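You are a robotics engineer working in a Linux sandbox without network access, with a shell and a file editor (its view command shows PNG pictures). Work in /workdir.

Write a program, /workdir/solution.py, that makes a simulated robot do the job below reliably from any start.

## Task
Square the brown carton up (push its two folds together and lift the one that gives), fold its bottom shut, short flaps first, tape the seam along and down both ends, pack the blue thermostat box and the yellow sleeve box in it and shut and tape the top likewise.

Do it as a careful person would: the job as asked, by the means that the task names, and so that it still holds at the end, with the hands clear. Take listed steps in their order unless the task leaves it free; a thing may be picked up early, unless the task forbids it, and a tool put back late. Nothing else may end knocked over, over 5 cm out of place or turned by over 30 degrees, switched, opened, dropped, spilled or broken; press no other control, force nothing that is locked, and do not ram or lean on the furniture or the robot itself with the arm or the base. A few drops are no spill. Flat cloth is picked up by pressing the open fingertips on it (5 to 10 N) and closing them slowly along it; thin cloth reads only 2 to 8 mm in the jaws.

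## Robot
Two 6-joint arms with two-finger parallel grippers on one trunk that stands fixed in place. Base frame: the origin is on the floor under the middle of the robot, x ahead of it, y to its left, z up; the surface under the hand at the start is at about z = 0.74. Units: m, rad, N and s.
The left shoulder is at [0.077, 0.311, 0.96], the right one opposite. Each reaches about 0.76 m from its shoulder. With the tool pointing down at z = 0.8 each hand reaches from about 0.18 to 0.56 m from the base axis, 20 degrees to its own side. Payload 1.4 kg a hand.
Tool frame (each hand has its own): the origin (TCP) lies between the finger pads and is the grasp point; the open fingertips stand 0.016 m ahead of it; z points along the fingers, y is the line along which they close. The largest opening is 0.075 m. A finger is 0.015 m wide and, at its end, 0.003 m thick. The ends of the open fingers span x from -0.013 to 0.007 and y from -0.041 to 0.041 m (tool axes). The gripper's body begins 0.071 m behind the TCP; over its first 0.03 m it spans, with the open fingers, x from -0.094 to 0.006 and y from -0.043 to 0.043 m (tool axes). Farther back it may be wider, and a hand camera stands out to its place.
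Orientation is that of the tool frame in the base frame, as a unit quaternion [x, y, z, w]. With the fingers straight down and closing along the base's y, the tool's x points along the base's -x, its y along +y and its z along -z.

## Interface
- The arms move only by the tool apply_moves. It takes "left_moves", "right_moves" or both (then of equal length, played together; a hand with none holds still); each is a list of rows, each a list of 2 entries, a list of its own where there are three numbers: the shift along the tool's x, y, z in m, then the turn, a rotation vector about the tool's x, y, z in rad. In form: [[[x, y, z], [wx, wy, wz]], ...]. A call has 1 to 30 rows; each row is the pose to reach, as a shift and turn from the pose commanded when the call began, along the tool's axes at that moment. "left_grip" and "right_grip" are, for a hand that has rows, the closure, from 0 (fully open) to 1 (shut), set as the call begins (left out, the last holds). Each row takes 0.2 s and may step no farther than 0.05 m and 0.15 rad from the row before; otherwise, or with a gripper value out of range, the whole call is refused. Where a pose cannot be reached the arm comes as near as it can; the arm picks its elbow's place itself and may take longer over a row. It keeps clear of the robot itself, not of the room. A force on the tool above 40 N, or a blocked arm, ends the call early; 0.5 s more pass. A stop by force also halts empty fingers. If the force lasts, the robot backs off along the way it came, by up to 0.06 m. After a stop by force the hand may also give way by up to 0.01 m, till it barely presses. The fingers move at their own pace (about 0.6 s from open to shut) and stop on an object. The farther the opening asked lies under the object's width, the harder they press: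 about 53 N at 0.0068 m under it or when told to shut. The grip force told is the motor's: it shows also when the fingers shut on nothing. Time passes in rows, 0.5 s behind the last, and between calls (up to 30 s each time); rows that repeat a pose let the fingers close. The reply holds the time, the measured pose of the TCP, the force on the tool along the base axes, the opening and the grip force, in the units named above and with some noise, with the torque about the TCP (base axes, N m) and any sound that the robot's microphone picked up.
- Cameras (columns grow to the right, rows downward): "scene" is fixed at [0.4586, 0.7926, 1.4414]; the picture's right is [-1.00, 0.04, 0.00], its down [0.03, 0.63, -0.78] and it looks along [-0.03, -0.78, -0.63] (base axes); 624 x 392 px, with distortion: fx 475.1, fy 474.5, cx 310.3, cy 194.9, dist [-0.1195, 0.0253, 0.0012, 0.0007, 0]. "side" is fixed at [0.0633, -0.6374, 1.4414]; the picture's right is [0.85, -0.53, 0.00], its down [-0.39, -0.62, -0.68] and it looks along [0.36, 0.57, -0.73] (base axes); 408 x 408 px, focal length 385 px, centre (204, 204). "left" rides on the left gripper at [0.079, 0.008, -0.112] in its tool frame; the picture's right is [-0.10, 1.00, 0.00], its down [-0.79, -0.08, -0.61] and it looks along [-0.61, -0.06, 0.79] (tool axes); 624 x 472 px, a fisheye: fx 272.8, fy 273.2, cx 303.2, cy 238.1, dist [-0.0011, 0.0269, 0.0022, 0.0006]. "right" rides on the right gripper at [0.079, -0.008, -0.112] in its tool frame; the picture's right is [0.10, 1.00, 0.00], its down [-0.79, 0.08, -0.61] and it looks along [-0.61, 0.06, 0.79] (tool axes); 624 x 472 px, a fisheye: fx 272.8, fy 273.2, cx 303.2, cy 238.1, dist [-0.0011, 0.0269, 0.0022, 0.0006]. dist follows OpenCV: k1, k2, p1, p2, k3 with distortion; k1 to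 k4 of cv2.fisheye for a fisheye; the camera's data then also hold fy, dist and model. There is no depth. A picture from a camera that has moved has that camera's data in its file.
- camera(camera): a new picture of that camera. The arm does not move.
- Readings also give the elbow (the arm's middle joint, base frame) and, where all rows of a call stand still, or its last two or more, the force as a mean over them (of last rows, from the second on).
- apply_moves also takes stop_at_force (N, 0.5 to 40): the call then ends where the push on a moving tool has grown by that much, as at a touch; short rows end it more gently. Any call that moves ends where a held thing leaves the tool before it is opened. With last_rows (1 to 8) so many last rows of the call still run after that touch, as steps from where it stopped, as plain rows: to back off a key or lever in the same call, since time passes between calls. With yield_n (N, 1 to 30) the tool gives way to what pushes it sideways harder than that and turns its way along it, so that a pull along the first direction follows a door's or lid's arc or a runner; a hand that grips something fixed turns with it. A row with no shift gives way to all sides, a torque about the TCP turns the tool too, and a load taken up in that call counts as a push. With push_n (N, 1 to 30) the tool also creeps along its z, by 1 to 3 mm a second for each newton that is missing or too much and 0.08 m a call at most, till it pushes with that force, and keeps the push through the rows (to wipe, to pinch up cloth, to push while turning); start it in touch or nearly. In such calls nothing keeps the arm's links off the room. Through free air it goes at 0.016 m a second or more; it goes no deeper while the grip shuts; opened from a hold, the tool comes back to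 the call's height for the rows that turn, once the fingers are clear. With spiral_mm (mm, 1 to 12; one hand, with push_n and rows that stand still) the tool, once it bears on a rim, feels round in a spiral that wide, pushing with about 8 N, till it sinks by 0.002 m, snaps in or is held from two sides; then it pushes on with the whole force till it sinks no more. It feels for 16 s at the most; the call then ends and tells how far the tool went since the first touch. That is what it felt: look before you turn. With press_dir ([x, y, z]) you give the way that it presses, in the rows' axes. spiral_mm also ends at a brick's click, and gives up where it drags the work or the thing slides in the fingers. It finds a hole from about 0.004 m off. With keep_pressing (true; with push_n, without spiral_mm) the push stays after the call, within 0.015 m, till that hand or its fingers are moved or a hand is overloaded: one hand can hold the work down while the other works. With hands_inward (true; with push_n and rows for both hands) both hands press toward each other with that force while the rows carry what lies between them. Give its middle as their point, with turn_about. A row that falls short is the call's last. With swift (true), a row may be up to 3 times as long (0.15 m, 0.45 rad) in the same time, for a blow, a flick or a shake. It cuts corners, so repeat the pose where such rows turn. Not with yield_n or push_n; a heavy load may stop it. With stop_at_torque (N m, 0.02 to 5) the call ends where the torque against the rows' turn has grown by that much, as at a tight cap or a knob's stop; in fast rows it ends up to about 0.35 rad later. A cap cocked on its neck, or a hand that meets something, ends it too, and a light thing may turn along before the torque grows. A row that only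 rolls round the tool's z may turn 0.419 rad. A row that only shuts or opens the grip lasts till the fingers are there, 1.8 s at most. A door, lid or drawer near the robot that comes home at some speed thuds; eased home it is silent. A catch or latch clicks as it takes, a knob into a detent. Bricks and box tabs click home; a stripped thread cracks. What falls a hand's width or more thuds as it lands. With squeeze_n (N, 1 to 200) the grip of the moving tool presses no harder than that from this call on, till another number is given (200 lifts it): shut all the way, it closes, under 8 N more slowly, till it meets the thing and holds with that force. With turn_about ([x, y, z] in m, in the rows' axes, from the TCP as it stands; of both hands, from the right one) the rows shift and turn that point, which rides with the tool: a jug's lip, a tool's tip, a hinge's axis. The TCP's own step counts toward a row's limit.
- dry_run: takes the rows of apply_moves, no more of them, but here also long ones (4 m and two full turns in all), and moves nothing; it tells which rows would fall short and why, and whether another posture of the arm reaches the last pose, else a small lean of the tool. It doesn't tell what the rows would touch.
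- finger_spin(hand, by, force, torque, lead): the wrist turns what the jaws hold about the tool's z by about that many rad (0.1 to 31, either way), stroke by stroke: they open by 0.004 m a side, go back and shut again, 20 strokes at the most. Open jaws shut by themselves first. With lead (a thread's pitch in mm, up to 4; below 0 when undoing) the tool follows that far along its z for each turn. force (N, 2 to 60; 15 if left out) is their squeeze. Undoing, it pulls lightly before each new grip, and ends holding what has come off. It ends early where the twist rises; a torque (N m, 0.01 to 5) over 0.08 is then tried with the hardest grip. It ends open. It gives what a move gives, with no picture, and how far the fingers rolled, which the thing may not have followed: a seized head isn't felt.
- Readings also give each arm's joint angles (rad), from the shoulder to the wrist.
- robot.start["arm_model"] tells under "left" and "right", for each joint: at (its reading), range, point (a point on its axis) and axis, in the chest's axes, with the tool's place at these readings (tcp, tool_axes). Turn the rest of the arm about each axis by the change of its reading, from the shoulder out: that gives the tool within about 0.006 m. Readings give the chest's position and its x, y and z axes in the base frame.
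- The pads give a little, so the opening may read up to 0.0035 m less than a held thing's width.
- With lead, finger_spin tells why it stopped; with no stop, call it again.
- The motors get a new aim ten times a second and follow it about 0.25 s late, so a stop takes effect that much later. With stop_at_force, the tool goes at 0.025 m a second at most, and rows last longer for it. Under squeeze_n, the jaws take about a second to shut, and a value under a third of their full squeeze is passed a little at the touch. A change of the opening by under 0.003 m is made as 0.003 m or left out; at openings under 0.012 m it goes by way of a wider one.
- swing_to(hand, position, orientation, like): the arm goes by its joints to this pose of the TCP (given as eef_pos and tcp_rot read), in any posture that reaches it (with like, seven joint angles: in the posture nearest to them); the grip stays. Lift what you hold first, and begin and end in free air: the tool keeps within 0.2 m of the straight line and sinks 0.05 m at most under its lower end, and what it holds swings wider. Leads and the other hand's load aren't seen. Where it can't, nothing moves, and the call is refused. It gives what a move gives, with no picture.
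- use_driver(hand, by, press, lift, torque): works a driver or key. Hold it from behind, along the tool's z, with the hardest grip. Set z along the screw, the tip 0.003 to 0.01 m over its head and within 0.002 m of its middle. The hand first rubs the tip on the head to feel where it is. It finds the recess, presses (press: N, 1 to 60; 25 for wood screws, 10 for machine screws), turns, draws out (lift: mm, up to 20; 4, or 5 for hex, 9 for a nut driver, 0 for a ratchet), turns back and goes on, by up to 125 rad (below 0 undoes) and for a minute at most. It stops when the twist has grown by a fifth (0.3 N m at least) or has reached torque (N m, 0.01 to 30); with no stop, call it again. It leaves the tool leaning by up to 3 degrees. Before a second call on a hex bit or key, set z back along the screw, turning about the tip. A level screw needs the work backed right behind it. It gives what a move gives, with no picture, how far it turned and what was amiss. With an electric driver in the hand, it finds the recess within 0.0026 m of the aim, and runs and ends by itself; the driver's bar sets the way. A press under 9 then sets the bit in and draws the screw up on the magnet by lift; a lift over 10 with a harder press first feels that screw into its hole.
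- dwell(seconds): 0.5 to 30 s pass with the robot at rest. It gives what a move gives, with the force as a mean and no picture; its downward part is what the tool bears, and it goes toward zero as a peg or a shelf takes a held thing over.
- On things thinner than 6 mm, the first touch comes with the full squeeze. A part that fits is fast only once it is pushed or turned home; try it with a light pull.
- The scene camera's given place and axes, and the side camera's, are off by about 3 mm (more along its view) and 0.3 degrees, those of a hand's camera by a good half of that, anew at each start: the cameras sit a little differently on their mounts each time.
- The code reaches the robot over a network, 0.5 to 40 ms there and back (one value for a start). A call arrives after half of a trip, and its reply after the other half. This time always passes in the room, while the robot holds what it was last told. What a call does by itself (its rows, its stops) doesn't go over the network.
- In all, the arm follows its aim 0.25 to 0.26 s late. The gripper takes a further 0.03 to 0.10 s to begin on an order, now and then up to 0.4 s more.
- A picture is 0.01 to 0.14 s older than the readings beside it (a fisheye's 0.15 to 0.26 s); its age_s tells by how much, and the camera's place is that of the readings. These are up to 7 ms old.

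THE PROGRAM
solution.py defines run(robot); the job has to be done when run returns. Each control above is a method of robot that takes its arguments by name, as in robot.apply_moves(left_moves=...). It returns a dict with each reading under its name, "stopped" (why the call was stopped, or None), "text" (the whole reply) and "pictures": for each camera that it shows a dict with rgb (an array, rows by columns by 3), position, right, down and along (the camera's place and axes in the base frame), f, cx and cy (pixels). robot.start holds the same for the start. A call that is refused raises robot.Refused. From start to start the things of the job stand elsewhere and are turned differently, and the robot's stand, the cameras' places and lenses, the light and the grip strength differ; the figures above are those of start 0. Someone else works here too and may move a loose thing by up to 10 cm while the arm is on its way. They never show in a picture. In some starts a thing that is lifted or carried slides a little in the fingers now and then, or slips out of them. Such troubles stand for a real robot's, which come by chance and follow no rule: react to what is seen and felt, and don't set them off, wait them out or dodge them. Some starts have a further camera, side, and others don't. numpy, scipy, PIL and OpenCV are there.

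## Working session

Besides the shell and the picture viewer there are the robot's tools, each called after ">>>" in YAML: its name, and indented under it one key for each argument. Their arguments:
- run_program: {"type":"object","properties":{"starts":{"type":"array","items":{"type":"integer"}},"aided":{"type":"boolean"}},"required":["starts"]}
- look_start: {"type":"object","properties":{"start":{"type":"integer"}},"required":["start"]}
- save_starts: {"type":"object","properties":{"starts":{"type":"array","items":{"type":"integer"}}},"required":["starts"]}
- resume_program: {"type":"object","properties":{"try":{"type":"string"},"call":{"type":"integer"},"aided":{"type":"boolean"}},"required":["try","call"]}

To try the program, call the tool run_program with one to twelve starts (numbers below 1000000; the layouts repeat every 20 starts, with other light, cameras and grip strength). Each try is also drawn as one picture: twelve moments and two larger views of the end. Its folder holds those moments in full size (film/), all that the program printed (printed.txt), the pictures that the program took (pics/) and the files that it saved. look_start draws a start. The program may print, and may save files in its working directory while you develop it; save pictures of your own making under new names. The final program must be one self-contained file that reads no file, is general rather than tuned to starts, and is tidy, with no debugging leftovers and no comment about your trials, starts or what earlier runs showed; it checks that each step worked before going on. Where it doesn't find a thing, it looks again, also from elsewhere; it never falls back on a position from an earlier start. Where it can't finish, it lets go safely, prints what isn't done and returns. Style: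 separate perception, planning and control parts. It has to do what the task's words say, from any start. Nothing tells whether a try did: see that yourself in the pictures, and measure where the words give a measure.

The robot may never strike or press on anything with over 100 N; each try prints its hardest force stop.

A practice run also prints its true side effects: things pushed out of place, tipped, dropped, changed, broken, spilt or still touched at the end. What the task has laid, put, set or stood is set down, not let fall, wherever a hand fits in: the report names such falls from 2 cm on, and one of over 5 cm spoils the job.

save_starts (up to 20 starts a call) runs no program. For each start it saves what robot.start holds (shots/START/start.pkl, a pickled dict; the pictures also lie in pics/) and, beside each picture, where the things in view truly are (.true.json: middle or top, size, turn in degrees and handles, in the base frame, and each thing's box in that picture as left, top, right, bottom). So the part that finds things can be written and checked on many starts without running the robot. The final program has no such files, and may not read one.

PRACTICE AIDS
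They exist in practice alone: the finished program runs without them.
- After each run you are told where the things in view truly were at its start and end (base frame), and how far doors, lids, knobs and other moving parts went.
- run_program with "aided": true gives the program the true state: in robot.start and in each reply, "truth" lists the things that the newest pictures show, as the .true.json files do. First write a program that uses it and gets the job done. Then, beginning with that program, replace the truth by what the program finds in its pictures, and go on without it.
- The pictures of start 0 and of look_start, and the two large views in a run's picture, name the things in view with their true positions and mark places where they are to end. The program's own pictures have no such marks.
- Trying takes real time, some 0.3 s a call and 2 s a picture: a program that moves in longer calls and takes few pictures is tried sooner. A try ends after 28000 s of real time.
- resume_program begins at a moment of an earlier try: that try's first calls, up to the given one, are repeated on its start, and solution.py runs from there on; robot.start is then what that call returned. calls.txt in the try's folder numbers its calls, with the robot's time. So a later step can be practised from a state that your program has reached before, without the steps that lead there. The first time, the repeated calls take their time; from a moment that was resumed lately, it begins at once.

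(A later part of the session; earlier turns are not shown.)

>>> run_program:
  starts: [1107,1120,1121,1122,1123,1125,1126,1129]
  aided: true

```text
start 1107: the program ran to its end; ended at 671 s after 393 calls; force stops 0; side effects: pk thermostats on the floor; picture: runs/089_start1107/film.png
truly, at the start (base frame, m): brown carton middle [0.381, -0.248, 0.742], turned -60.0 degrees; blue thermostat box middle [0.63, -0.067, 0.76], turned -34.0 degrees; brown carton inside top [0.342, -0.271, 0.818], turned -60.0 degrees; yellow sleeve box middle [0.441, -0.027, 0.76], turned 6.0 degrees; brown carton left bottom flap middle [0.292, -0.265, 0.748], turned to 0.0 degrees (shut 90.0, open 0.0); brown carton front bottom flap middle [0.304, -0.293, 0.742], turned to 0.0 degrees (shut 90.0, open 0.0); brown carton left wall middle [0.365, -0.222, 0.748], turned to 2.0 degrees (shut 90.0, open 0.0); brown carton left top flap middle [0.439, -0.18, 0.748], turned to 0.0 degrees (shut 90.0, open 0.0); brown carton back bottom flap middle [0.379, -0.423, 0.751], turned to 0.0 degrees (shut 90.0, open 0.0); brown carton front top flap middle [0.457, -0.204, 0.742], turned to 0.0 degrees (shut 90.0, open 0.0); brown carton back wall middle [0.456, -0.378, 0.751], turned to 178.0 degrees (shut 90.0, open 0.0); brown carton back top flap middle [0.533, -0.334, 0.751], turned to 0.0 degrees (shut 90.0, open 0.0)
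truly, at the end (base frame, m): brown carton middle [0.339, -0.07, 0.792], turned -36.0 degrees; blue thermostat box middle [0.463, 0.399, 0.02], turned 99.0 degrees; brown carton inside top [0.294, -0.133, 0.748], turned -36.0 degrees; yellow sleeve box middle [0.501, 0.177, 0.76], turned -22.0 degrees; brown carton right top flap middle [0.381, -0.195, 0.877], turned to 0.7 degrees (shut 90.0, open 0.0); brown carton right wall middle [0.381, -0.196, 0.792], turned to 89.7 degrees (shut 90.0, open 0.0); brown carton back top flap middle [0.25, -0.195, 0.881], turned to 0.8 degrees (shut 90.0, open 0.0); brown carton front top flap middle [0.339, -0.071, 0.881], turned to 0.6 degrees (shut 90.0, open 0.0); brown carton right bottom flap middle [0.35, -0.173, 0.746], turned to 89.8 degrees (shut 90.0, open 0.0); brown carton back wall middle [0.25, -0.196, 0.792], turned to 90.3 degrees (shut 90.0, open 0.0); brown carton back bottom flap middle [0.272, -0.165, 0.742], turned to 90.2 degrees (shut 90.0, open 0.0); brown carton left top flap middle [0.207, -0.07, 0.877], turned to -0.5 degrees (shut 90.0, open 0.0); brown carton front bottom flap middle [0.317, -0.101, 0.742], turned to 90.2 degrees (shut 90.0, open 0.0); brown carton left wall middle [0.208, -0.071, 0.792], turned to 89.7 degrees (shut 90.0, open 0.0); brown carton left bottom flap middle [0.239, -0.093, 0.746], turned to 89.8 degrees (shut 90.0, open 0.0); red tape gun middle [0.482, -0.617, 0.769], turned 34.0 degrees
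truly, parts that move: brown carton left bottom flap turns from 90 (shut) to 0 (open) degrees: 0 at the start, 0 to 103.3 on the way, 89.8 at the end; brown carton front bottom flap turns from 90 (shut) to 0 (open) degrees: 0 at the start, 0 to 90.3 on the way, 90.2 at the end; brown carton left wall turns from 90 (shut) to 0 (open) degrees: 2 at the start, 2 to 133.3 on the way, 89.7 at the end; brown carton left top flap turns from 90 (shut) to 0 (open) degrees: 0 at the start, -1.4 to 0 on the way, -0.5 at the end; brown carton back bottom flap turns from 90 (shut) to 0 (open) degrees: 0 at the start, -23.9 to 90.3 on the way, 90.2 at the end; brown carton front top flap turns from 90 (shut) to 0 (open) degrees: 0 at the start, -0.9 to 4.3 on the way, 0.6 at the end; brown carton back wall turns from 90 (shut) to 0 (open) degrees: 178 at the start, 46.7 to 178 on the way, 90.3 at the end; brown carton back top flap turns from 90 (shut) to 0 (open) degrees: 0 at the start, -0.6 to 4.3 on the way, 0.8 at the end
failed in pack Trouble('the arms have no room to take the carton between them')

start 1120: the program ran to its end; ended at 502 s after 259 calls; force stops 0; side effects: carton front bottom is still touched; picture: runs/089_start1120/film.png
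truly, at the start (base frame, m): brown carton middle [0.388, -0.127, 0.742], turned -91.0 degrees; blue thermostat box middle [0.464, 0.097, 0.76], turned -64.0 degrees; brown carton inside top [0.344, -0.127, 0.818], turned -91.0 degrees; yellow sleeve box middle [0.576, 0.274, 0.76], turned 14.0 degrees; brown carton left bottom flap middle [0.304, -0.096, 0.748], turned to 0.0 degrees (shut 90.0, open 0.0); brown carton front bottom flap middle [0.3, -0.126, 0.742], turned to 0.0 degrees (shut 90.0, open 0.0); brown carton left wall middle [0.389, -0.097, 0.748], turned to 2.0 degrees (shut 90.0, open 0.0); brown carton left top flap middle [0.474, -0.098, 0.748], turned to 0.0 degrees (shut 90.0, open 0.0); brown carton back bottom flap middle [0.298, -0.276, 0.751], turned to 0.0 degrees (shut 90.0, open 0.0); brown carton front top flap middle [0.477, -0.128, 0.742], turned to 0.0 degrees (shut 90.0, open 0.0); brown carton back wall middle [0.387, -0.277, 0.751], turned to 178.0 degrees (shut 90.0, open 0.0); brown carton right wall middle [0.387, -0.308, 0.744], turned to 2.0 degrees (shut 90.0, open 0.0); brown carton back top flap middle [0.476, -0.278, 0.751], turned to 0.0 degrees (shut 90.0, open 0.0)
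truly, at the end (base frame, m): brown carton middle [0.276, -0.06, 0.798], turned -85.0 degrees; blue thermostat box middle [0.499, 0.205, 0.76], turned 1.0 degrees; yellow sleeve box middle [0.337, 0.205, 0.76], turned 0.0 degrees; brown carton back bottom flap middle [0.28, -0.106, 0.981], turned to -21.7 degrees (shut 90.0, open 0.0); brown carton back wall middle [0.349, -0.1, 0.928], turned to 108.2 degrees (shut 90.0, open 0.0); brown carton back top flap middle [0.427, -0.093, 0.886], turned to 0.1 degrees (shut 90.0, open 0.0); brown carton left top flap middle [0.378, 0.033, 0.824], turned to -0.0 degrees (shut 90.0, open 0.0); brown carton left wall middle [0.304, 0.026, 0.864], turned to 71.8 degrees (shut 90.0, open 0.0); brown carton right wall middle [0.322, -0.186, 0.863], turned to 71.8 degrees (shut 90.0, open 0.0); brown carton right bottom flap middle [0.247, -0.193, 0.902], turned to 0.0 degrees (shut 90.0, open 0.0); brown carton left bottom flap middle [0.229, 0.02, 0.904], turned to 0.0 degrees (shut 90.0, open 0.0); brown carton right top flap middle [0.396, -0.179, 0.823], turned to 1.3 degrees (shut 90.0, open 0.0); brown carton front bottom flap middle [0.199, -0.066, 0.841], turned to 1.3 degrees (shut 90.0, open 0.0); brown carton front top flap middle [0.355, -0.053, 0.758], turned to 2.2 degrees (shut 90.0, open 0.0)
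truly, parts that move: brown carton left bottom flap turns from 90 (shut) to 0 (open) degrees: 0 at the start, 0 to 0 on the way, 0 at the end; brown carton front bottom flap turns from 90 (shut) to 0 (open) degrees: 0 at the start, 0 to 1.4 on the way, 1.3 at the end; brown carton left wall turns from 90 (shut) to 0 (open) degrees: 2 at the start, 2 to 131.1 on the way, 71.8 at the end; brown carton left top flap turns from 90 (shut) to 0 (open) degrees: 0 at the start, 0 to 0 on the way, -0 at the end; brown carton back bottom flap turns from 90 (shut) to 0 (open) degrees: 0 at the start, -46.2 to 0 on the way, -21.7 at the end; brown carton front top flap turns from 90 (shut) to 0 (open) degrees: 0 at the start, 0 to 7.4 on the way, 2.2 at the end; brown carton back wall turns from 90 (shut) to 0 (open) degrees: 178 at the start, 48.9 to 178 on the way, 108.2 at the end; brown carton right wall turns from 90 (shut) to 0 (open) degrees: 2 at the start, 2 to 131.1 on the way, 71.8 at the end
failed in stand_bottom_up Trouble('the carton is not to be seen')

start 1121: the program ran to its end; ended at 466 s after 251 calls; force stops 0; side effects: none; picture: runs/089_start1121/film.png
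truly, at the start (base frame, m): brown carton middle [0.388, -0.181, 0.742], turned -112.0 degrees; blue thermostat box middle [0.28, 0.009, 0.76], turned 9.0 degrees; brown carton inside top [0.347, -0.165, 0.818], turned -112.0 degrees; yellow sleeve box middle [0.542, 0.053, 0.76], turned -23.0 degrees; brown carton left bottom flap middle [0.32, -0.122, 0.748], turned to 0.0 degrees (shut 90.0, open 0.0); brown carton front bottom flap middle [0.306, -0.148, 0.742], turned to 0.0 degrees (shut 90.0, open 0.0); brown carton left wall middle [0.399, -0.153, 0.748], turned to 2.0 degrees (shut 90.0, open 0.0); brown carton back wall middle [0.333, -0.32, 0.751], turned to 178.0 degrees (shut 90.0, open 0.0); brown carton back bottom flap middle [0.25, -0.288, 0.751], turned to 0.0 degrees (shut 90.0, open 0.0); brown carton left top flap middle [0.478, -0.184, 0.748], turned to 0.0 degrees (shut 90.0, open 0.0); brown carton front top flap middle [0.471, -0.214, 0.742], turned to 0.0 degrees (shut 90.0, open 0.0); brown carton right bottom flap middle [0.243, -0.317, 0.744], turned to -0.0 degrees (shut 90.0, open 0.0); brown carton right wall middle [0.322, -0.349, 0.744], turned to 2.0 degrees (shut 90.0, open 0.0); brown carton back top flap middle [0.415, -0.353, 0.751], turned to 0.0 degrees (shut 90.0, open 0.0); brown carton right top flap middle [0.401, -0.38, 0.744], turned to -0.0 degrees (shut 90.0, open 0.0); leaflet middle [0.713, -0.307, 0.873], turned -95.0 degrees
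truly, at the end (base frame, m): brown carton middle [0.29, -0.067, 0.742], turned -90.0 degrees; blue thermostat box middle [0.334, 0.201, 0.76], turned 1.0 degrees; brown carton inside top [0.245, -0.067, 0.818], turned -90.0 degrees; yellow sleeve box middle [0.491, 0.202, 0.76], turned 0.0 degrees; brown carton back bottom flap middle [0.201, -0.154, 0.871], turned to -5.4 degrees (shut 90.0, open 0.0); brown carton back wall middle [0.29, -0.154, 0.868], turned to 125.6 degrees (shut 90.0, open 0.0); brown carton left bottom flap middle [0.205, -0.004, 0.806], turned to -0.2 degrees (shut 90.0, open 0.0); brown carton left top flap middle [0.374, -0.004, 0.806], turned to -0.0 degrees (shut 90.0, open 0.0); brown carton right bottom flap middle [0.205, -0.217, 0.804], turned to 0.7 degrees (shut 90.0, open 0.0); brown carton front bottom flap middle [0.201, -0.067, 0.742], turned to 1.1 degrees (shut 90.0, open 0.0); brown carton left wall middle [0.289, -0.004, 0.806], turned to 54.4 degrees (shut 90.0, open 0.0); brown carton right wall middle [0.29, -0.217, 0.804], turned to 54.4 degrees (shut 90.0, open 0.0); brown carton back top flap middle [0.379, -0.154, 0.868], turned to 0.1 degrees (shut 90.0, open 0.0); brown carton front top flap middle [0.378, -0.067, 0.742], turned to 1.1 degrees (shut 90.0, open 0.0); brown carton right top flap middle [0.375, -0.216, 0.804], turned to 1.2 degrees (shut 90.0, open 0.0); leaflet middle [0.713, -0.307, 0.873], turned -95.0 degrees
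truly, parts that move: brown carton left bottom flap turns from 90 (shut) to 0 (open) degrees: 0 at the start, -0.2 to 0 on the way, -0.2 at the end; brown carton front bottom flap turns from 90 (shut) to 0 (open) degrees: 0 at the start, 0 to 1.2 on the way, 1.1 at the end; brown carton left wall turns from 90 (shut) to 0 (open) degrees: 2 at the start, 2 to 131.8 on the way, 54.4 at the end; brown carton back wall turns from 90 (shut) to 0 (open) degrees: 178 at the start, 48.2 to 178 on the way, 125.6 at the end; brown carton back bottom flap turns from 90 (shut) to 0 (open) degrees: 0 at the start, -23.8 to 0 on the way, -5.4 at the end; brown carton left top flap turns from 90 (shut) to 0 (open) degrees: 0 at the start, -0.1 to 0 on the way, -0 at the end; brown carton front top flap turns from 90 (shut) to 0 (open) degrees: 0 at the start, 0 to 4.2 on the way, 1.1 at the end; brown carton right bottom flap turns from 90 (shut) to 0 (open) degrees: -0 at the start, -0 to 0.7 on the way, 0.7 at the end
failed in stand_bottom_up Trouble('the arms have no room to stand the carton up')

start 1122: the program ran to its end; ended at 948 s after 550 calls; force stops 0; side effects: none; picture: runs/089_start1122/film.png
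truly, at the start (base frame, m): brown carton middle [0.476, -0.274, 0.742], turned -94.0 degrees; blue thermostat box middle [0.399, -0.067, 0.76], turned 34.0 degrees; brown carton inside top [0.432, -0.271, 0.818], turned -94.0 degrees; yellow sleeve box middle [0.58, 0.017, 0.76], turned 80.0 degrees; brown carton left bottom flap middle [0.393, -0.239, 0.748], turned to 0.0 degrees (shut 90.0, open 0.0); brown carton front bottom flap middle [0.387, -0.268, 0.742], turned to 0.0 degrees (shut 90.0, open 0.0); brown carton back bottom flap middle [0.378, -0.418, 0.751], turned to 0.0 degrees (shut 90.0, open 0.0); brown carton left wall middle [0.478, -0.244, 0.748], turned to 2.0 degrees (shut 90.0, open 0.0); brown carton right bottom flap middle [0.38, -0.448, 0.744], turned to -0.0 degrees (shut 90.0, open 0.0); brown carton back wall middle [0.466, -0.424, 0.751], turned to 178.0 degrees (shut 90.0, open 0.0); brown carton right wall middle [0.465, -0.454, 0.744], turned to 2.0 degrees (shut 90.0, open 0.0); brown carton left top flap middle [0.563, -0.249, 0.748], turned to 0.0 degrees (shut 90.0, open 0.0); brown carton front top flap middle [0.565, -0.28, 0.742], turned to 0.0 degrees (shut 90.0, open 0.0); brown carton back top flap middle [0.555, -0.429, 0.751], turned to 0.0 degrees (shut 90.0, open 0.0); brown carton right top flap middle [0.549, -0.459, 0.744], turned to -0.0 degrees (shut 90.0, open 0.0)
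truly, at the end (base frame, m): brown carton middle [0.452, -0.079, 0.792], turned -56.0 degrees; brown carton right top flap middle [0.426, -0.179, 0.839], turned to 90.0 degrees (shut 90.0, open 0.0); brown carton back top flap middle [0.356, -0.143, 0.843], turned to 90.3 degrees (shut 90.0, open 0.0); brown carton back wall middle [0.324, -0.164, 0.792], turned to 90.4 degrees (shut 90.0, open 0.0); brown carton right wall middle [0.447, -0.211, 0.792], turned to 89.6 degrees (shut 90.0, open 0.0); red tape gun middle [0.486, -0.683, 0.769], turned 13.0 degrees; brown carton back bottom flap middle [0.356, -0.143, 0.742], turned to 90.0 degrees (shut 90.0, open 0.0); brown carton front top flap middle [0.42, -0.1, 0.843], turned to 90.3 degrees (shut 90.0, open 0.0)
truly, parts that move: brown carton left bottom flap turns from 90 (shut) to 0 (open) degrees: 0 at the start, -0.1 to 104.8 on the way, 89.7 at the end; brown carton front bottom flap turns from 90 (shut) to 0 (open) degrees: 0 at the start, 0 to 90.3 on the way, 90 at the end; brown carton back bottom flap turns from 90 (shut) to 0 (open) degrees: 0 at the start, -23.3 to 90.3 on the way, 90 at the end; brown carton left wall turns from 90 (shut) to 0 (open) degrees: 2 at the start, 2 to 134.2 on the way, 89.6 at the end; brown carton right bottom flap turns from 90 (shut) to 0 (open) degrees: -0 at the start, -1.5 to 100.6 on the way, 89.7 at the end; brown carton back wall turns from 90 (shut) to 0 (open) degrees: 178 at the start, 45.8 to 178 on the way, 90.4 at the end; brown carton right wall turns from 90 (shut) to 0 (open) degrees: 2 at the start, 2 to 134.2 on the way, 89.6 at the end; brown carton left top flap turns from 90 (shut) to 0 (open) degrees: 0 at the start, -1.4 to 98.2 on the way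, 90 at the end

start 1123: the program ran to its end; ended at 364 s after 230 calls; force stops 0; side effects: pk thermostats on the floor; pk sleeves on the floor; picture: runs/089_start1123/film.png
truly, at the start (base frame, m): brown carton middle [0.402, -0.27, 0.742], turned -87.0 degrees; blue thermostat box middle [0.558, -0.058, 0.76], turned -14.0 degrees; brown carton inside top [0.358, -0.273, 0.818], turned -87.0 degrees; yellow sleeve box middle [0.393, -0.032, 0.76], turned 112.0 degrees; brown carton front bottom flap middle [0.314, -0.275, 0.742], turned to 0.0 degrees (shut 90.0, open 0.0); brown carton left bottom flap middle [0.316, -0.245, 0.748], turned to 0.0 degrees (shut 90.0, open 0.0); brown carton back bottom flap middle [0.322, -0.425, 0.751], turned to 0.0 degrees (shut 90.0, open 0.0); brown carton left wall middle [0.401, -0.24, 0.748], turned to 2.0 degrees (shut 90.0, open 0.0); brown carton back wall middle [0.411, -0.42, 0.751], turned to 178.0 degrees (shut 90.0, open 0.0); brown carton left top flap middle [0.486, -0.235, 0.748], turned to 0.0 degrees (shut 90.0, open 0.0); brown carton front top flap middle [0.491, -0.265, 0.742], turned to 0.0 degrees (shut 90.0, open 0.0); brown carton back top flap middle [0.5, -0.415, 0.751], turned to 0.0 degrees (shut 90.0, open 0.0)
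truly, at the end (base frame, m): brown carton middle [0.421, 0.157, 0.866], turned -34.0 degrees; blue thermostat box middle [0.378, 0.64, 0.027], turned 135.0 degrees; brown carton inside top [0.464, 0.22, 0.911], turned -34.0 degrees; yellow sleeve box middle [0.128, 0.683, 0.027], turned -63.0 degrees; brown carton front bottom flap middle [0.435, 0.178, 0.946], turned to 41.9 degrees (shut 90.0, open 0.0); brown carton right bottom flap middle [0.524, 0.181, 0.914], turned to 88.5 degrees (shut 90.0, open 0.0); brown carton back bottom flap middle [0.499, 0.26, 0.947], turned to 39.6 degrees (shut 90.0, open 0.0); brown carton left bottom flap middle [0.409, 0.256, 0.914], turned to 88.5 degrees (shut 90.0, open 0.0); brown carton right wall middle [0.555, 0.158, 0.866], turned to 87.5 degrees (shut 90.0, open 0.0); brown carton back wall middle [0.512, 0.28, 0.866], turned to 92.5 degrees (shut 90.0, open 0.0); brown carton left wall middle [0.378, 0.279, 0.866], turned to 87.5 degrees (shut 90.0, open 0.0); brown carton front top flap middle [0.421, 0.157, 0.778], turned to -0.1 degrees (shut 90.0, open 0.0); brown carton right top flap middle [0.554, 0.159, 0.782], turned to 1.3 degrees (shut 90.0, open 0.0); brown carton back top flap middle [0.512, 0.279, 0.778], turned to 1.5 degrees (shut 90.0, open 0.0); brown carton left top flap middle [0.379, 0.278, 0.782], turned to 1.3 degrees (shut 90.0, open 0.0)
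truly, parts that move: brown carton front bottom flap turns from 90 (shut) to 0 (open) degrees: 0 at the start, -0.8 to 80.7 on the way, 41.9 at the end; brown carton left bottom flap turns from 90 (shut) to 0 (open) degrees: 0 at the start, 0 to 103 on the way, 88.5 at the end; brown carton back bottom flap turns from 90 (shut) to 0 (open) degrees: 0 at the start, -23.1 to 80.5 on the way, 39.6 at the end; brown carton left wall turns from 90 (shut) to 0 (open) degrees: 2 at the start, 2 to 132.4 on the way, 87.5 at the end; brown carton back wall turns from 90 (shut) to 0 (open) degrees: 178 at the start, 47.6 to 178 on the way, 92.5 at the end; brown carton left top flap turns from 90 (shut) to 0 (open) degrees: 0 at the start, -1.4 to 1.8 on the way, 1.3 at the end; brown carton front top flap turns from 90 (shut) to 0 (open) degrees: 0 at the start, -0.9 to 12.5 on the way, -0.1 at the end; brown carton back top flap turns from 90 (shut) to 0 (open) degrees: 0 at the start, 0 to 2 on the way, 1.5 at the end
failed in fold_flaps Trouble('the arms have no room to take the far flap')

start 1125: the program ran to its end; ended at 512 s after 324 calls; force stops 0; side effects: none; picture: runs/089_start1125/film.png
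truly, at the start (base frame, m): brown carton middle [0.305, -0.254, 0.742], turned -86.0 degrees; blue thermostat box middle [0.45, -0.064, 0.76], turned 109.0 degrees; brown carton inside top [0.261, -0.257, 0.818], turned -86.0 degrees; yellow sleeve box middle [0.444, 0.124, 0.76], turned 3.0 degrees; brown carton back wall middle [0.316, -0.403, 0.751], turned to 178.0 degrees (shut 90.0, open 0.0); brown carton left wall middle [0.303, -0.224, 0.748], turned to 2.0 degrees (shut 90.0, open 0.0); brown carton back top flap middle [0.405, -0.397, 0.751], turned to 0.0 degrees (shut 90.0, open 0.0); brown carton front top flap middle [0.394, -0.247, 0.742], turned to 0.0 degrees (shut 90.0, open 0.0); brown carton left top flap middle [0.388, -0.217, 0.748], turned to 0.0 degrees (shut 90.0, open 0.0); brown carton back bottom flap middle [0.228, -0.41, 0.751], turned to 0.0 degrees (shut 90.0, open 0.0); brown carton front bottom flap middle [0.217, -0.26, 0.742], turned to 0.0 degrees (shut 90.0, open 0.0); brown carton left bottom flap middle [0.218, -0.23, 0.748], turned to 0.0 degrees (shut 90.0, open 0.0); leaflet middle [0.653, -0.277, 0.873], turned -96.0 degrees; red tape gun middle [0.374, -0.629, 0.769], turned 21.0 degrees
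truly, at the end (base frame, m): brown carton middle [0.32, -0.159, 0.866], turned -48.0 degrees; blue thermostat box middle [0.333, 0.206, 0.76], turned 180.0 degrees; brown carton inside top [0.377, -0.108, 0.911], turned -48.0 degrees; yellow sleeve box middle [0.498, 0.205, 0.76], turned 0.0 degrees; brown carton right bottom flap middle [0.425, -0.16, 0.914], turned to 88.2 degrees (shut 90.0, open 0.0); brown carton back bottom flap middle [0.415, -0.079, 0.94], turned to 52.3 degrees (shut 90.0, open 0.0); brown carton left bottom flap middle [0.332, -0.058, 0.914], turned to 88.2 degrees (shut 90.0, open 0.0); brown carton front bottom flap middle [0.342, -0.139, 0.941], turned to 50.6 degrees (shut 90.0, open 0.0); brown carton right wall middle [0.45, -0.189, 0.866], turned to 88.4 degrees (shut 90.0, open 0.0); brown carton back wall middle [0.437, -0.059, 0.866], turned to 91.6 degrees (shut 90.0, open 0.0); brown carton left wall middle [0.308, -0.029, 0.866], turned to 88.4 degrees (shut 90.0, open 0.0); brown carton right top flap middle [0.449, -0.188, 0.782], turned to 1.4 degrees (shut 90.0, open 0.0); red tape gun middle [0.554, -0.16, 0.769], turned -130.0 degrees; brown carton back top flap middle [0.437, -0.06, 0.778], turned to 1.8 degrees (shut 90.0, open 0.0); brown carton left top flap middle [0.308, -0.029, 0.782], turned to -0.0 degrees (shut 90.0, open 0.0); brown carton front top flap middle [0.32, -0.158, 0.778], turned to 0.6 degrees (shut 90.0, open 0.0)
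truly, parts that move: brown carton back wall turns from 90 (shut) to 0 (open) degrees: 178 at the start, 48.7 to 178 on the way, 91.6 at the end; brown carton left wall turns from 90 (shut) to 0 (open) degrees: 2 at the start, 2 to 131.3 on the way, 88.4 at the end; brown carton back top flap turns from 90 (shut) to 0 (open) degrees: 0 at the start, -0.5 to 3.3 on the way, 1.8 at the end; brown carton front top flap turns from 90 (shut) to 0 (open) degrees: 0 at the start, -0.8 to 4.3 on the way, 0.6 at the end; brown carton left top flap turns from 90 (shut) to 0 (open) degrees: 0 at the start, 0 to 0.5 on the way, -0 at the end; brown carton back bottom flap turns from 90 (shut) to 0 (open) degrees: 0 at the start, -45.8 to 90.3 on the way, 52.3 at the end; brown carton front bottom flap turns from 90 (shut) to 0 (open) degrees: 0 at the start, 0 to 87.4 on the way, 50.6 at the end; brown carton left bottom flap turns from 90 (shut) to 0 (open) degrees: 0 at the start, 0 to 99 on the way, 88.2 at the end
failed in tape_seam Trouble('the arms have no room to reach the tape gun')

start 1126: the program ran to its end; ended at 915 s after 524 calls; force stops 0; side effects: none; picture: runs/089_start1126/film.png
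truly, at the start (base frame, m): brown carton middle [0.445, -0.155, 0.742], turned -90.0 degrees; blue thermostat box middle [0.519, 0.013, 0.76], turned -16.0 degrees; brown carton inside top [0.4, -0.155, 0.818], turned -90.0 degrees; yellow sleeve box middle [0.487, 0.176, 0.76], turned 1.0 degrees; brown carton back bottom flap middle [0.356, -0.305, 0.751], turned to 0.0 degrees (shut 90.0, open 0.0); brown carton front bottom flap middle [0.356, -0.155, 0.742], turned to 0.0 degrees (shut 90.0, open 0.0); brown carton left bottom flap middle [0.36, -0.125, 0.748], turned to 0.0 degrees (shut 90.0, open 0.0); brown carton back wall middle [0.445, -0.305, 0.751], turned to 178.0 degrees (shut 90.0, open 0.0); brown carton left wall middle [0.445, -0.125, 0.748], turned to 2.0 degrees (shut 90.0, open 0.0); brown carton back top flap middle [0.534, -0.305, 0.751], turned to 0.0 degrees (shut 90.0, open 0.0); brown carton left top flap middle [0.53, -0.125, 0.748], turned to 0.0 degrees (shut 90.0, open 0.0); brown carton front top flap middle [0.534, -0.155, 0.742], turned to 0.0 degrees (shut 90.0, open 0.0)
truly, at the end (base frame, m): brown carton middle [0.462, -0.063, 0.792], turned -60.0 degrees; red tape gun middle [0.485, -0.596, 0.769], turned 10.0 degrees; brown carton right top flap middle [0.429, -0.161, 0.839], turned to 89.9 degrees (shut 90.0, open 0.0); brown carton right wall middle [0.448, -0.194, 0.792], turned to 89.6 degrees (shut 90.0, open 0.0); brown carton back top flap middle [0.362, -0.121, 0.843], turned to 90.2 degrees (shut 90.0, open 0.0); brown carton back wall middle [0.329, -0.139, 0.792], turned to 90.4 degrees (shut 90.0, open 0.0); brown carton right bottom flap middle [0.429, -0.161, 0.745], turned to 89.7 degrees (shut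 90.0, open 0.0); brown carton back bottom flap middle [0.362, -0.121, 0.742], turned to 90.0 degrees (shut 90.0, open 0.0); brown carton front top flap middle [0.429, -0.082, 0.843], turned to 90.2 degrees (shut 90.0, open 0.0)
truly, parts that move: brown carton back bottom flap turns from 90 (shut) to 0 (open) degrees: 0 at the start, -22.8 to 90.3 on the way, 90 at the end; brown carton front bottom flap turns from 90 (shut) to 0 (open) degrees: 0 at the start, -1.1 to 90.3 on the way, 90 at the end; brown carton left bottom flap turns from 90 (shut) to 0 (open) degrees: 0 at the start, 0 to 104.5 on the way, 89.7 at the end; brown carton back wall turns from 90 (shut) to 0 (open) degrees: 178 at the start, 48.4 to 178 on the way, 90.4 at the end; brown carton left wall turns from 90 (shut) to 0 (open) degrees: 2 at the start, 2 to 131.6 on the way, 89.6 at the end; brown carton back top flap turns from 90 (shut) to 0 (open) degrees: 0 at the start, -0.4 to 90.3 on the way, 90.2 at the end; brown carton left top flap turns from 90 (shut) to 0 (open) degrees: 0 at the start, -1.4 to 97.9 on the way, 89.9 at the end; brown carton front top flap turns from 90 (shut) to 0 (open) degrees: 0 at the start, -1.7 to 90.2 on the way, 90.2 at the end

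start 1129: the program ran to its end; ended at 665 s after 438 calls; force stops 2, the hardest at 47 N; side effects: none; picture: runs/089_start1129/film.png
truly, at the start (base frame, m): blue thermostat box middle [0.429, 0.009, 0.76], turned -180.0 degrees; brown carton inside top [0.4, -0.155, 0.818], turned -90.0 degrees; yellow sleeve box middle [0.477, 0.167, 0.76], turned 83.0 degrees; brown carton left bottom flap middle [0.36, -0.125, 0.748], turned to 0.0 degrees (shut 90.0, open 0.0); brown carton front bottom flap middle [0.356, -0.155, 0.742], turned to 0.0 degrees (shut 90.0, open 0.0); brown carton left wall middle [0.445, -0.125, 0.748], turned to 2.0 degrees (shut 90.0, open 0.0); brown carton back bottom flap middle [0.356, -0.305, 0.751], turned to 0.0 degrees (shut 90.0, open 0.0); brown carton back wall middle [0.445, -0.305, 0.751], turned to 178.0 degrees (shut 90.0, open 0.0); brown carton right bottom flap middle [0.36, -0.335, 0.744], turned to -0.0 degrees (shut 90.0, open 0.0); brown carton left top flap middle [0.53, -0.125, 0.748], turned to 0.0 degrees (shut 90.0, open 0.0); brown carton front top flap middle [0.534, -0.155, 0.742], turned to 0.0 degrees (shut 90.0, open 0.0); brown carton right wall middle [0.445, -0.335, 0.744], turned to 2.0 degrees (shut 90.0, open 0.0); brown carton back top flap middle [0.534, -0.305, 0.751], turned to 0.0 degrees (shut 90.0, open 0.0); brown carton right top flap middle [0.53, -0.335, 0.744], turned to -0.0 degrees (shut 90.0, open 0.0)
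truly, at the end (base frame, m): brown carton middle [0.425, -0.071, 0.866], turned 98.0 degrees; blue thermostat box middle [0.332, 0.182, 0.76], turned 178.0 degrees; brown carton inside top [0.349, -0.081, 0.911], turned 98.0 degrees; yellow sleeve box middle [0.495, 0.203, 0.76], turned -180.0 degrees; brown carton right bottom flap middle [0.336, 0.047, 0.951], turned to 0.3 degrees (shut 90.0, open 0.0); brown carton left bottom flap middle [0.363, -0.165, 0.951], turned to -0.1 degrees (shut 90.0, open 0.0); brown carton right wall middle [0.336, 0.047, 0.866], turned to 72.4 degrees (shut 90.0, open 0.0); brown carton left wall middle [0.363, -0.164, 0.866], turned to 72.4 degrees (shut 90.0, open 0.0); brown carton back bottom flap middle [0.275, -0.046, 0.955], turned to 2.4 degrees (shut 90.0, open 0.0); brown carton front bottom flap middle [0.426, -0.071, 0.955], turned to -1.4 degrees (shut 90.0, open 0.0); brown carton back wall middle [0.274, -0.046, 0.866], turned to 107.6 degrees (shut 90.0, open 0.0); brown carton right top flap middle [0.336, 0.047, 0.781], turned to 0.0 degrees (shut 90.0, open 0.0); brown carton left top flap middle [0.363, -0.164, 0.781], turned to 0.2 degrees (shut 90.0, open 0.0); brown carton back top flap middle [0.277, -0.045, 0.778], turned to 5.7 degrees (shut 90.0, open 0.0); brown carton front top flap middle [0.428, -0.071, 0.778], turned to -4.6 degrees (shut 90.0, open 0.0)
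truly, parts that move: brown carton left bottom flap turns from 90 (shut) to 0 (open) degrees: 0 at the start, -0.2 to 2.5 on the way, -0.1 at the end; brown carton front bottom flap turns from 90 (shut) to 0 (open) degrees: 0 at the start, -4.9 to 2.1 on the way, -1.4 at the end; brown carton left wall turns from 90 (shut) to 0 (open) degrees: 2 at the start, 2 to 131.7 on the way, 72.4 at the end; brown carton back bottom flap turns from 90 (shut) to 0 (open) degrees: 0 at the start, -45.9 to 10.9 on the way, 2.4 at the end; brown carton back wall turns from 90 (shut) to 0 (open) degrees: 178 at the start, 48.2 to 178 on the way, 107.6 at the end; brown carton right bottom flap turns from 90 (shut) to 0 (open) degrees: -0 at the start, -0.8 to 2.4 on the way, 0.3 at the end; brown carton left top flap turns from 90 (shut) to 0 (open) degrees: 0 at the start, -0.5 to 0.9 on the way, 0.2 at the end; brown carton front top flap turns from 90 (shut) to 0 (open) degrees: 0 at the start, -8.9 to 4.1 on the way, -4.6 at the end
failed in crease_short_flaps Trouble('the carton has not stayed square')
```

```bash
cd /workdir && for r in runs/089*; do echo "== $r"; grep -n '!!' $r/log.txt | cut -c1-150; done; cat dev/lq; cat dev/fl; cat dev/pv
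```

```text
== runs/089_start1107
190:!! INJECT card right [ 0.403 -0.17   0.942]
193:!! retry injected slip
358:!! INJECT box left [0.387 0.081 0.978]
361:!! retry injected slip
382:!! INJECT box left [0.491 0.184 0.885]
386:!! retry injected slip
399:!! retry the arms have no room to take the carton between them
403:!! retry the arms have no room to take the carton between them
407:!! retry the arms have no room to take the carton between them
411:!! retry the arms have no room to take the carton between them
412:!! Trouble('the arms have no room to take the carton between them') 
== runs/089_start1120
126:!! INJECT card right [ 0.295 -0.09   0.974]
129:!! retry injected slip
144:!! INJECT card right [ 0.325 -0.047  1.021]
147:!! retry injected slip
164:!! retry the carton is not to be seen
180:!! retry the carton is not to be seen
196:!! retry the carton is not to be seen
212:!! retry the carton is not to be seen
213:!! Trouble('the carton is not to be seen') 
== runs/089_start1121
57:!! INJECT box left [0.332 0.15  0.803]
60:!! retry injected slip
133:!! INJECT card right [ 0.284 -0.063  1.019]
136:!! retry injected slip
152:!! retry the carton is not to be seen
168:!! retry the carton is not to be seen
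184:!! retry the carton is not to be seen
203:!! retry the arms have no room to stand the carton up
208:!! retry the arms have no room to stand the carton up
209:!! Trouble('the arms have no room to stand the carton up') 
== runs/089_start1122
58:!! INJECT box right [0.558 0.001 0.798]
61:!! retry injected slip
92:!! INJECT box left [0.502 0.139 0.806]
95:!! retry injected slip
191:!! retry the carton has not opened
== runs/089_start1123
170:!! INJECT card left [ 0.305 -0.028  0.958]
173:!! retry injected slip
196:!! retry the carton does not stay in its place
207:!! retry the far flap is not between the fingers
226:!! retry the arms have no room to take the far flap
231:!! retry the arms have no room to take the far flap
234:!! retry the arms have no room to take the far flap
235:!! Trouble('the arms have no room to take the far flap') 
== runs/089_start1125
111:!! INJECT card right [ 0.311 -0.092  0.944]
114:!! retry injected slip
219:!! retry a move stopped: stopped in row 6 (right hand): the held thing left the tool; the commanded pose is now the measured one
258:!! INJECT gun right [ 0.431 -0.217  1.127]
262:!! retry injected slip
291:!! retry the arms have no room to reach the tape gun
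295:!! retry the arms have no room to reach the tape gun
299:!! retry the arms have no room to reach the tape gun
303:!! retry the arms have no room to reach the tape gun
304:!! Trouble('the arms have no room to reach the tape gun') 
== runs/089_start1126
155:!! INJECT card left [0.314 0.011 0.925]
158:!! retry injected slip
333:!! INJECT box left [0.331 0.208 0.776]
336:!! retry injected slip
361:!! INJECT box left [ 0.362 -0.009  0.81 ]
364:!! retry injected slip
== runs/089_start1129
60:!! INJECT box left [0.333 0.184 0.815]
63:!! retry injected slip
168:!! retry the carton has not opened
208:!! INJECT card right [ 0.3   -0.079  0.99 ]
211:!! retry injected slip
249:!! retry a move stopped: stopped in row 18 (left hand): the force on the tool passed its limit at 47 N (the readings are from after the stop); the
273:!! INJECT card right [ 0.43  -0.035  0.972]
276:!! retry injected slip
289:!! retry the far flap is not between the fingers
309:!! retry the carton is not to be seen
355:!! retry the carton does not stay square
395:!! retry the carton has not stayed square
396:!! Trouble('the carton has not stayed square') 
#!/bin/bash
# lq RUN a b [regex] : the non-move lines between two calls
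awk -v a=$2 -v b=$3 '{if (match($0,/^[ #T]*\[[0-9]+\]/)) {c=$0; sub(/^[^[]*\[/,"",c); sub(/\].*/,"",c)} if (c+0>=a && c+0<=b) print}' /workdir/runs/$1/log.txt | grep -E "${4:-^#|!!|TEXT|^inside|^choose}" | sed -E 's/ +/ /g; s/0\.([0-9])/.\1/g; s/ (sc|le|ri|si)[0-9]+\/[0-9]+//g; s/; the commanded.*//' | uniq | cut -c1-${W:-125} | head -${N:-40}
#!/usr/bin/env python3
# fl RUN i j k... -> v/a.png : film frames
import sys, glob, cv2, numpy as np
F = sorted(glob.glob('/workdir/runs/' + sys.argv[1] + '/film/*.png')); ims = []
for i in sys.argv[2:]:
    im = cv2.resize(cv2.imread(F[int(i)]), (470, 310), interpolation=cv2.INTER_AREA); cv2.putText(im, F[int(i)].split('/')[-1], (3, 16), 0, .55, (0, 0, 255), 2); ims.append(im)
ims += [ims[0] * 0] * (-len(ims) % 3)
cv2.imwrite('/workdir/v/a.png', np.vstack([np.hstack(ims[i:i + 3]) for i in range(0, len(ims), 3)]))
#!/bin/bash
# pv RUN call... -> v/a.png
R=$1; shift
/workdir/dev/sp <<EE
C=[int(c) for c in "$*".split()]
ims=[cv2.resize(cv2.imread(pic('$R',c)),(624,440)) for c in C]
for i,c in zip(ims,C): cv2.putText(i,str(c),(5,20),0,.7,(0,0,255),2)
while len(ims)%2 and len(ims)>1: ims.append(ims[0]*0)
cv2.imwrite('/workdir/v/a.png',np.vstack([np.hstack(ims[i:i+2]) for i in range(0,len(ims),2)]))
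EE
```

```bash
cd /workdir && f(){ sed -n "$2,$3p" runs/089_start$1/log.txt | sed -E 's/ +/ /g; s/0\.([0-9])/.\1/g; s/ (sc|le|ri|si)[0-9]+\/[0-9]+//g; s/; the commanded.*//' | cut -c1-190; }; f 1123 164 197; echo; f 1125 210 222; echo; f 1129 135 170 | grep -v "^\[\|choose"
```

```text
 [171] t=287 r [ .415 -.165 .954] e[-0. -0. -0.] .1d F[ 1. -0. -1.] w.030
 [172] t=290 r [ .401 -.218 .978] e[-0. -0. -1.] .2d F[-5. 3. 0.] w.030
T [173] far up [.28, -.095, .867] -79.0 90 bbf=40 fbf=44 lbf=87 lw=89 rbf=87 rw=89
 [174] t=293 r [ .272 -.469 .999] e[ 2. 1. -1.] .4d F[ 1. -0. -1.] w.030
choose tape the carton (.395, -.1, 39) .02
 [175] t=295 l [ .305 -.028 .958] e[ 0. 1. -1.] .6d F[ 3. -2. -0.] w.003
!! INJECT card left [ .305 -.028 .958]
 [176] t=296 l [.297 .011 .97 ] e[ 3. -2. -1.] .6d F[ 2. -2. -1.] w.014
 [177] t=298 l [.295 .011 .969] e[ 2. -1. -2.] .3d F[-0. -1. -3.] w.000
!! retry injected slip
 [178] t=299 l [.295 .01 .967] e[ 1. -1. -1.] .2d F[1. 0. 2.] w.000
 [179] t=300 r [ .273 -.469 1. ] e[ 1. -0. 1.] .2d F[-0. 0. 2.] w.030
choose draw back .046
 [180] t=301 l [.288 .042 .98 ] e[ 1. -1. -1.] .4d F[ 2. -3. -3.] w.000
choose draw back .045
 [181] t=302 l [.28 .074 .993] e[ 0. -1. 0.] .2d F[ 0. -2. -4.] w.000
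 [182] t=307 l [.27 .47 .999] e[-0. 0. -1.] .3d F[-3. -2. -1.] w.000
# [185] fit29 carton q=.98 x=.383 y=-.093 yaw=27 near=42 far=39 sway=-1 wall=90 sd3.7 n[-1 2 -2] r[-2 2 -1] | bbf=40 fbf=40 rbf=86
choose take the far flap .044
 [186] t=314 r [ .401 -.109 1. ] e[1. 0. 1.] .6d F[-1. -0. -1.] w.075
 [187] t=316 r [ .388 -.08 .997] e[ 2. -0. 2.] .6d F[-2. -1. 0.] w.075
# [189] fit30 carton q=.96 x=.384 y=-.025 yaw=27 near=41 far=40 sway=1 wall=90 sd2.6 n[-3 2 0] f[-1 0 -2] l[-1 1 -1] r[-2 1 -1] | bbf=40 fbf=42 lbf=86 lw=90 rbf=86
choose take the far flap .06
 [190] t=318 r [ .389 -.01 .995] e[-1. 2. 1.] 1.2d F[-2. -2. 3.] w.075
# [192] fit31 carton q=.99 x=.395 y=.020 yaw=24 near=45 far=41 sway=0 wall=89 sd2.7 n[ 0 -2 0] f[ 1 -3 -1] l[ 0 -2 -1] r[-1 -3 -1] | bbf=40 fbf=46 lbf=87 lw=90 rbf=86
choose take the far flap .07
 [193] t=320 r [.398 .033 .994] e[-2. 0. -0.] .9d F[-3. -4. 0.] w.075
# [195] fit32 carton q=.97 x=.403 y=.048 yaw=21 near=52 far=41 sway=0 wall=89 sd2.8 n[ 0 -2 0] f[ 1 -4 -1] l[ 0 -3 -1] r[ 0 -3 -1] | bbf=40 fbf=53 lbf=88 lw=89 rbf=87
choose take the far flap .077
 [196] t=324 r [.406 .058 .992] e[-3. -1. -2.] 1.0d F[-4. -5. 0.] w.075
# [198] fit33 carton q=.96 x=.415 y=.066 yaw=21 near=53 far=43 sway=-1 wall=88 sd3.4 n[ 4 -9 -2] f[ 5 -12 1] l[ 5 -11 -1] r[ 3 -10 -1] | bbf=40 fbf=54 lbf=88 lw=89 rbf=87
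choose take the far flap .075
!! retry the carton does not stay in its place
 [199] t=325 l [.27 .47 .999] e[ 0. -0. 0.] .2d F[-3. -2. -2.] w.000

held [-.017 -.002 -.004]
# [224] fit37 carton q=.57 x=.391 y=-.093 yaw=37 sway=-7 sd2.8 n[ 2 7 -10] f[0 9 9] l[ 1 8 -1] r[ 1 8 -1] | bbf=87 fbf=82 lbf=90 lw=90 rbf=90
 [225] t=378 r [ .316 -.669 .83 ] e[-3. 3. -3.] .9d F[ 2. -5. -2.] w.075
 [226] t=379 r [ .316 -.669 .83 ] e[-3. 3. -3.] .9d F[ 2. -5. -0.] w.075
# [228] fit38 tape g q=1.00 x=.378 y=-.631 yaw=21 sd2.3 err [ 4. -2. 0.] yaw .4 tilt 0 handle [ 4. -2. 0.]
 [229] t=383 r [ .321 -.669 .764] e[-4. 1. -0.] .7d F[-0. -0. 2.] w.075
 [230] t=386 r [ .322 -.669 .763] e[-2. 1. -0.] .5d F[ 1. -1. 1.] w.022
 [231] t=388 r [ .33 -.667 .815] e[-4. 1. -5.] .9d F[ 0. 0. -0.] w.000
 TEXT ['stopped in row 6 (right hand): the held thing left the tool
!! retry a move stopped: stopped in row 6 (right hand): the held thing left the tool
 [232] t=390 r [ .33 -.667 .815] e[0. 0. 0.] .0d F[-0. -1. -1.] w.038
 [233] t=391 l [ .302 -.114 .978] e[-8. -9. 41.] 1.5d F[ 5. -2. 1.] w.000
 [234] t=392 r [ .33 -.667 .815] e[-0. -0. -0.] .0d F[ 0. -1. -0.] w.038

# [145] fit24 carton q=.99 x=.436 y=-.143 yaw=-17 sd2.0 n[-1 4 0] f[-2 4 0] l[0 4 0] r[-1 5 0] | 
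 [146] t=215 l [.495 .06 .749] e[ 1. -2. 2.] .3d F[-7. 2. 3.] w.000 r [ .376 -.346 .754] e[ 1. -0. 5.] 1.4d F[-3. -6. 12.] w.000
lag {'left': -.0034658682663936125, 'right': .0006305198895152353}
 [147] t=217 l [.49 .048 .748] e[ 2. -1. 7.] 1.3d F[-0. 4. 2.] w.000 r [ .379 -.335 .757] e[ 1. 0. -2.] .7d F[ 0. -2. -3.] w.000
 [148] t=219 l [.486 .04 .747] e[7. 4. 5.] .6d F[-5. 11. 8.] w.000 r [ .381 -.325 .756] e[ 2. -12. -10.] 4.2d F[-4. -7. 0.] w.000
 [149] t=223 l [.485 .039 .748] e[9. 7. 3.] 1.4d F[ 8. 12. 5.] w.000 r [ .389 -.314 .83 ] e[ 1. -34. -24.] 12.1d F[ -4. -22. 2.] w.000
 [150] t=225 l [.484 .038 .748] e[12. 12. 0.] 2.8d F[10. 17. 6.] w.000 r [ .386 -.312 .831] e[ -2. -38. -26.] 13.5d F[ -9. -20. 4.] w.000
 [151] t=227 l [.483 .037 .748] e[16. 17. -3.] 4.4d F[ 9. 20. 7.] w.000 r [ .386 -.311 .83 ] e[ -2. -43. -29.] 15.1d F[-10. -24. 5.] w.000
 [152] t=228 l [.483 .035 .748] e[19. 21. -6.] 5.9d F[13. 25. 7.] w.000 r [ .385 -.311 .828] e[ -2. -47. -33.] 16.8d F[ -7. -31. 4.] w.000
 [153] t=230 l [.482 .034 .748] e[ 23. 26. -10.] 7.8d F[ 4. 28. 8.] w.000 r [ .384 -.31 .826] e[ -2. -51. -37.] 18.8d F[-11. -32. 6.] w.000
 [154] t=231 l [.484 .037 .748] e[ 31. 36. -14.] 1.9d F[6. 5. 3.] w.000 r [ .383 -.317 .82 ] e[ -3. -65. -46.] 23.9d F[-1. -1. 1.] w.000
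 TEXT ['stopped in row 5 (right hand): the force on the tool passed its limit at 40 N (the readings are from after the stop)
T [155] half [.459, -.077, .742] -105.0 0 
.014
# [158] fit25 carton q=.23 x=.453 y=-.133 yaw=-15 wall=40 sd3.4 n[9 1 0] r[ 6 -12 40] n[ 1 -28 -6] r[14 17 47] | 
 [159] t=235 l [.484 .039 .747] e[-2. -9. 10.] 3.4d F[ 2. -1. 5.] w.000 r [ .378 -.312 .762] e[-1. 14. 7.] 3.6d F[-0. -0. 4.] w.000
 [160] t=236 l [.493 .065 .767] e[-3. -3. -2.] 1.3d F[ 7. -0. -2.] w.000 r [ .367 -.355 .783] e[-0. 11. 4.] 3.9d F[ 1. -0. -2.] w.000
# [163] fit26 carton q=.99 x=.434 y=-.155 yaw=-15 wall=2 sd2.0 n[-1 4 0] f[-2 4 0] l[0 4 0] r[-1 5 0] | 
 [164] t=238 l [.483 .056 .792] e[-5. -2. 0.] 1.4d F[ 7. -1. -2.] w.000
 [165] t=239 r [ .378 -.357 .796] e[0. 9. 3.] 3.7d F[ 0. 0. -2.] w.000
# [168] fit27 carton q=.98 x=.433 y=-.155 yaw=-15 sd2.0 n[-2 3 0] f[-3 3 0] l[-1 3 0] r[-2 4 0] | 
 [169] t=242 l [.488 .05 .748] e[ 4. -1. 1.] .7d F[-4. 2. 2.] w.000 r [ .378 -.36 .754] e[-0. 0. 6.] .9d F[-2. -6. 12.] w.000
lag {'left': -.003886003007292582, 'right': .00031770155738686245}
 [170] t=244 l [.484 .037 .747] e[ 5. -1. 7.] 1.6d F[6. 5. 5.] w.000 r [ .38 -.348 .756] e[-1. 2. -2.] .6d F[ 2. -2. -2.] w.000
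 [171] t=246 l [.478 .028 .747] e[8. 2. 5.] 1.3d F[2. 9. 6.] w.000 r [ .381 -.338 .756] e[ -2. -11. -11.] 4.6d F[-4. -6. 2.] w.000
 [172] t=250 l [.481 .031 .747] e[12. 9. 3.] 2.3d F[ 5. 17. 9.] w.000 r [ .393 -.321 .834] e[ 1. -29. -20.] 1.5d F[ -5. -19. 2.] w.000
T [173] half [.458, -.078, .764] -103.0 12 
.008
# [176] fit28 carton q=.25 x=.450 y=-.137 yaw=-12 wall=40 sd3.4 n[ 4 -3 -22] r[ 2 -23 -14] l[ 8 15 29] r[ 9 8 -15] | 
 [177] t=254 l [.481 .034 .747] e[ 4. -2. 10.] 1.9d F[5. 6. 7.] w.000 r [ .382 -.338 .754] e[-2. 1. 0.] .6d F[-1. 0. 4.] w.000
 [178] t=255 l [.489 .055 .766] e[ 2. -2. -2.] .6d F[-1. -1. -1.] w.000 r [ .373 -.378 .777] e[ 0. 2. -1.] .3d F[ 2. -2. -2.] w.000
# [181] fit29 carton q=.99 x=.435 y=-.149 yaw=-15 wall=2 sd2.0 n[0 3 0] f[-1 4 0] l[-1 3 0] r[-2 4 1] | 
!! retry the carton has not opened
 [182] t=256 l [.492 .053 .768] e[ 4. -2. 1.] .6d F[1. 0. 0.] w.000
 [183] t=257 r [ .374 -.376 .777] e[-0. 1. -0.] .4d F[-3. 2. 0.] w.000
```

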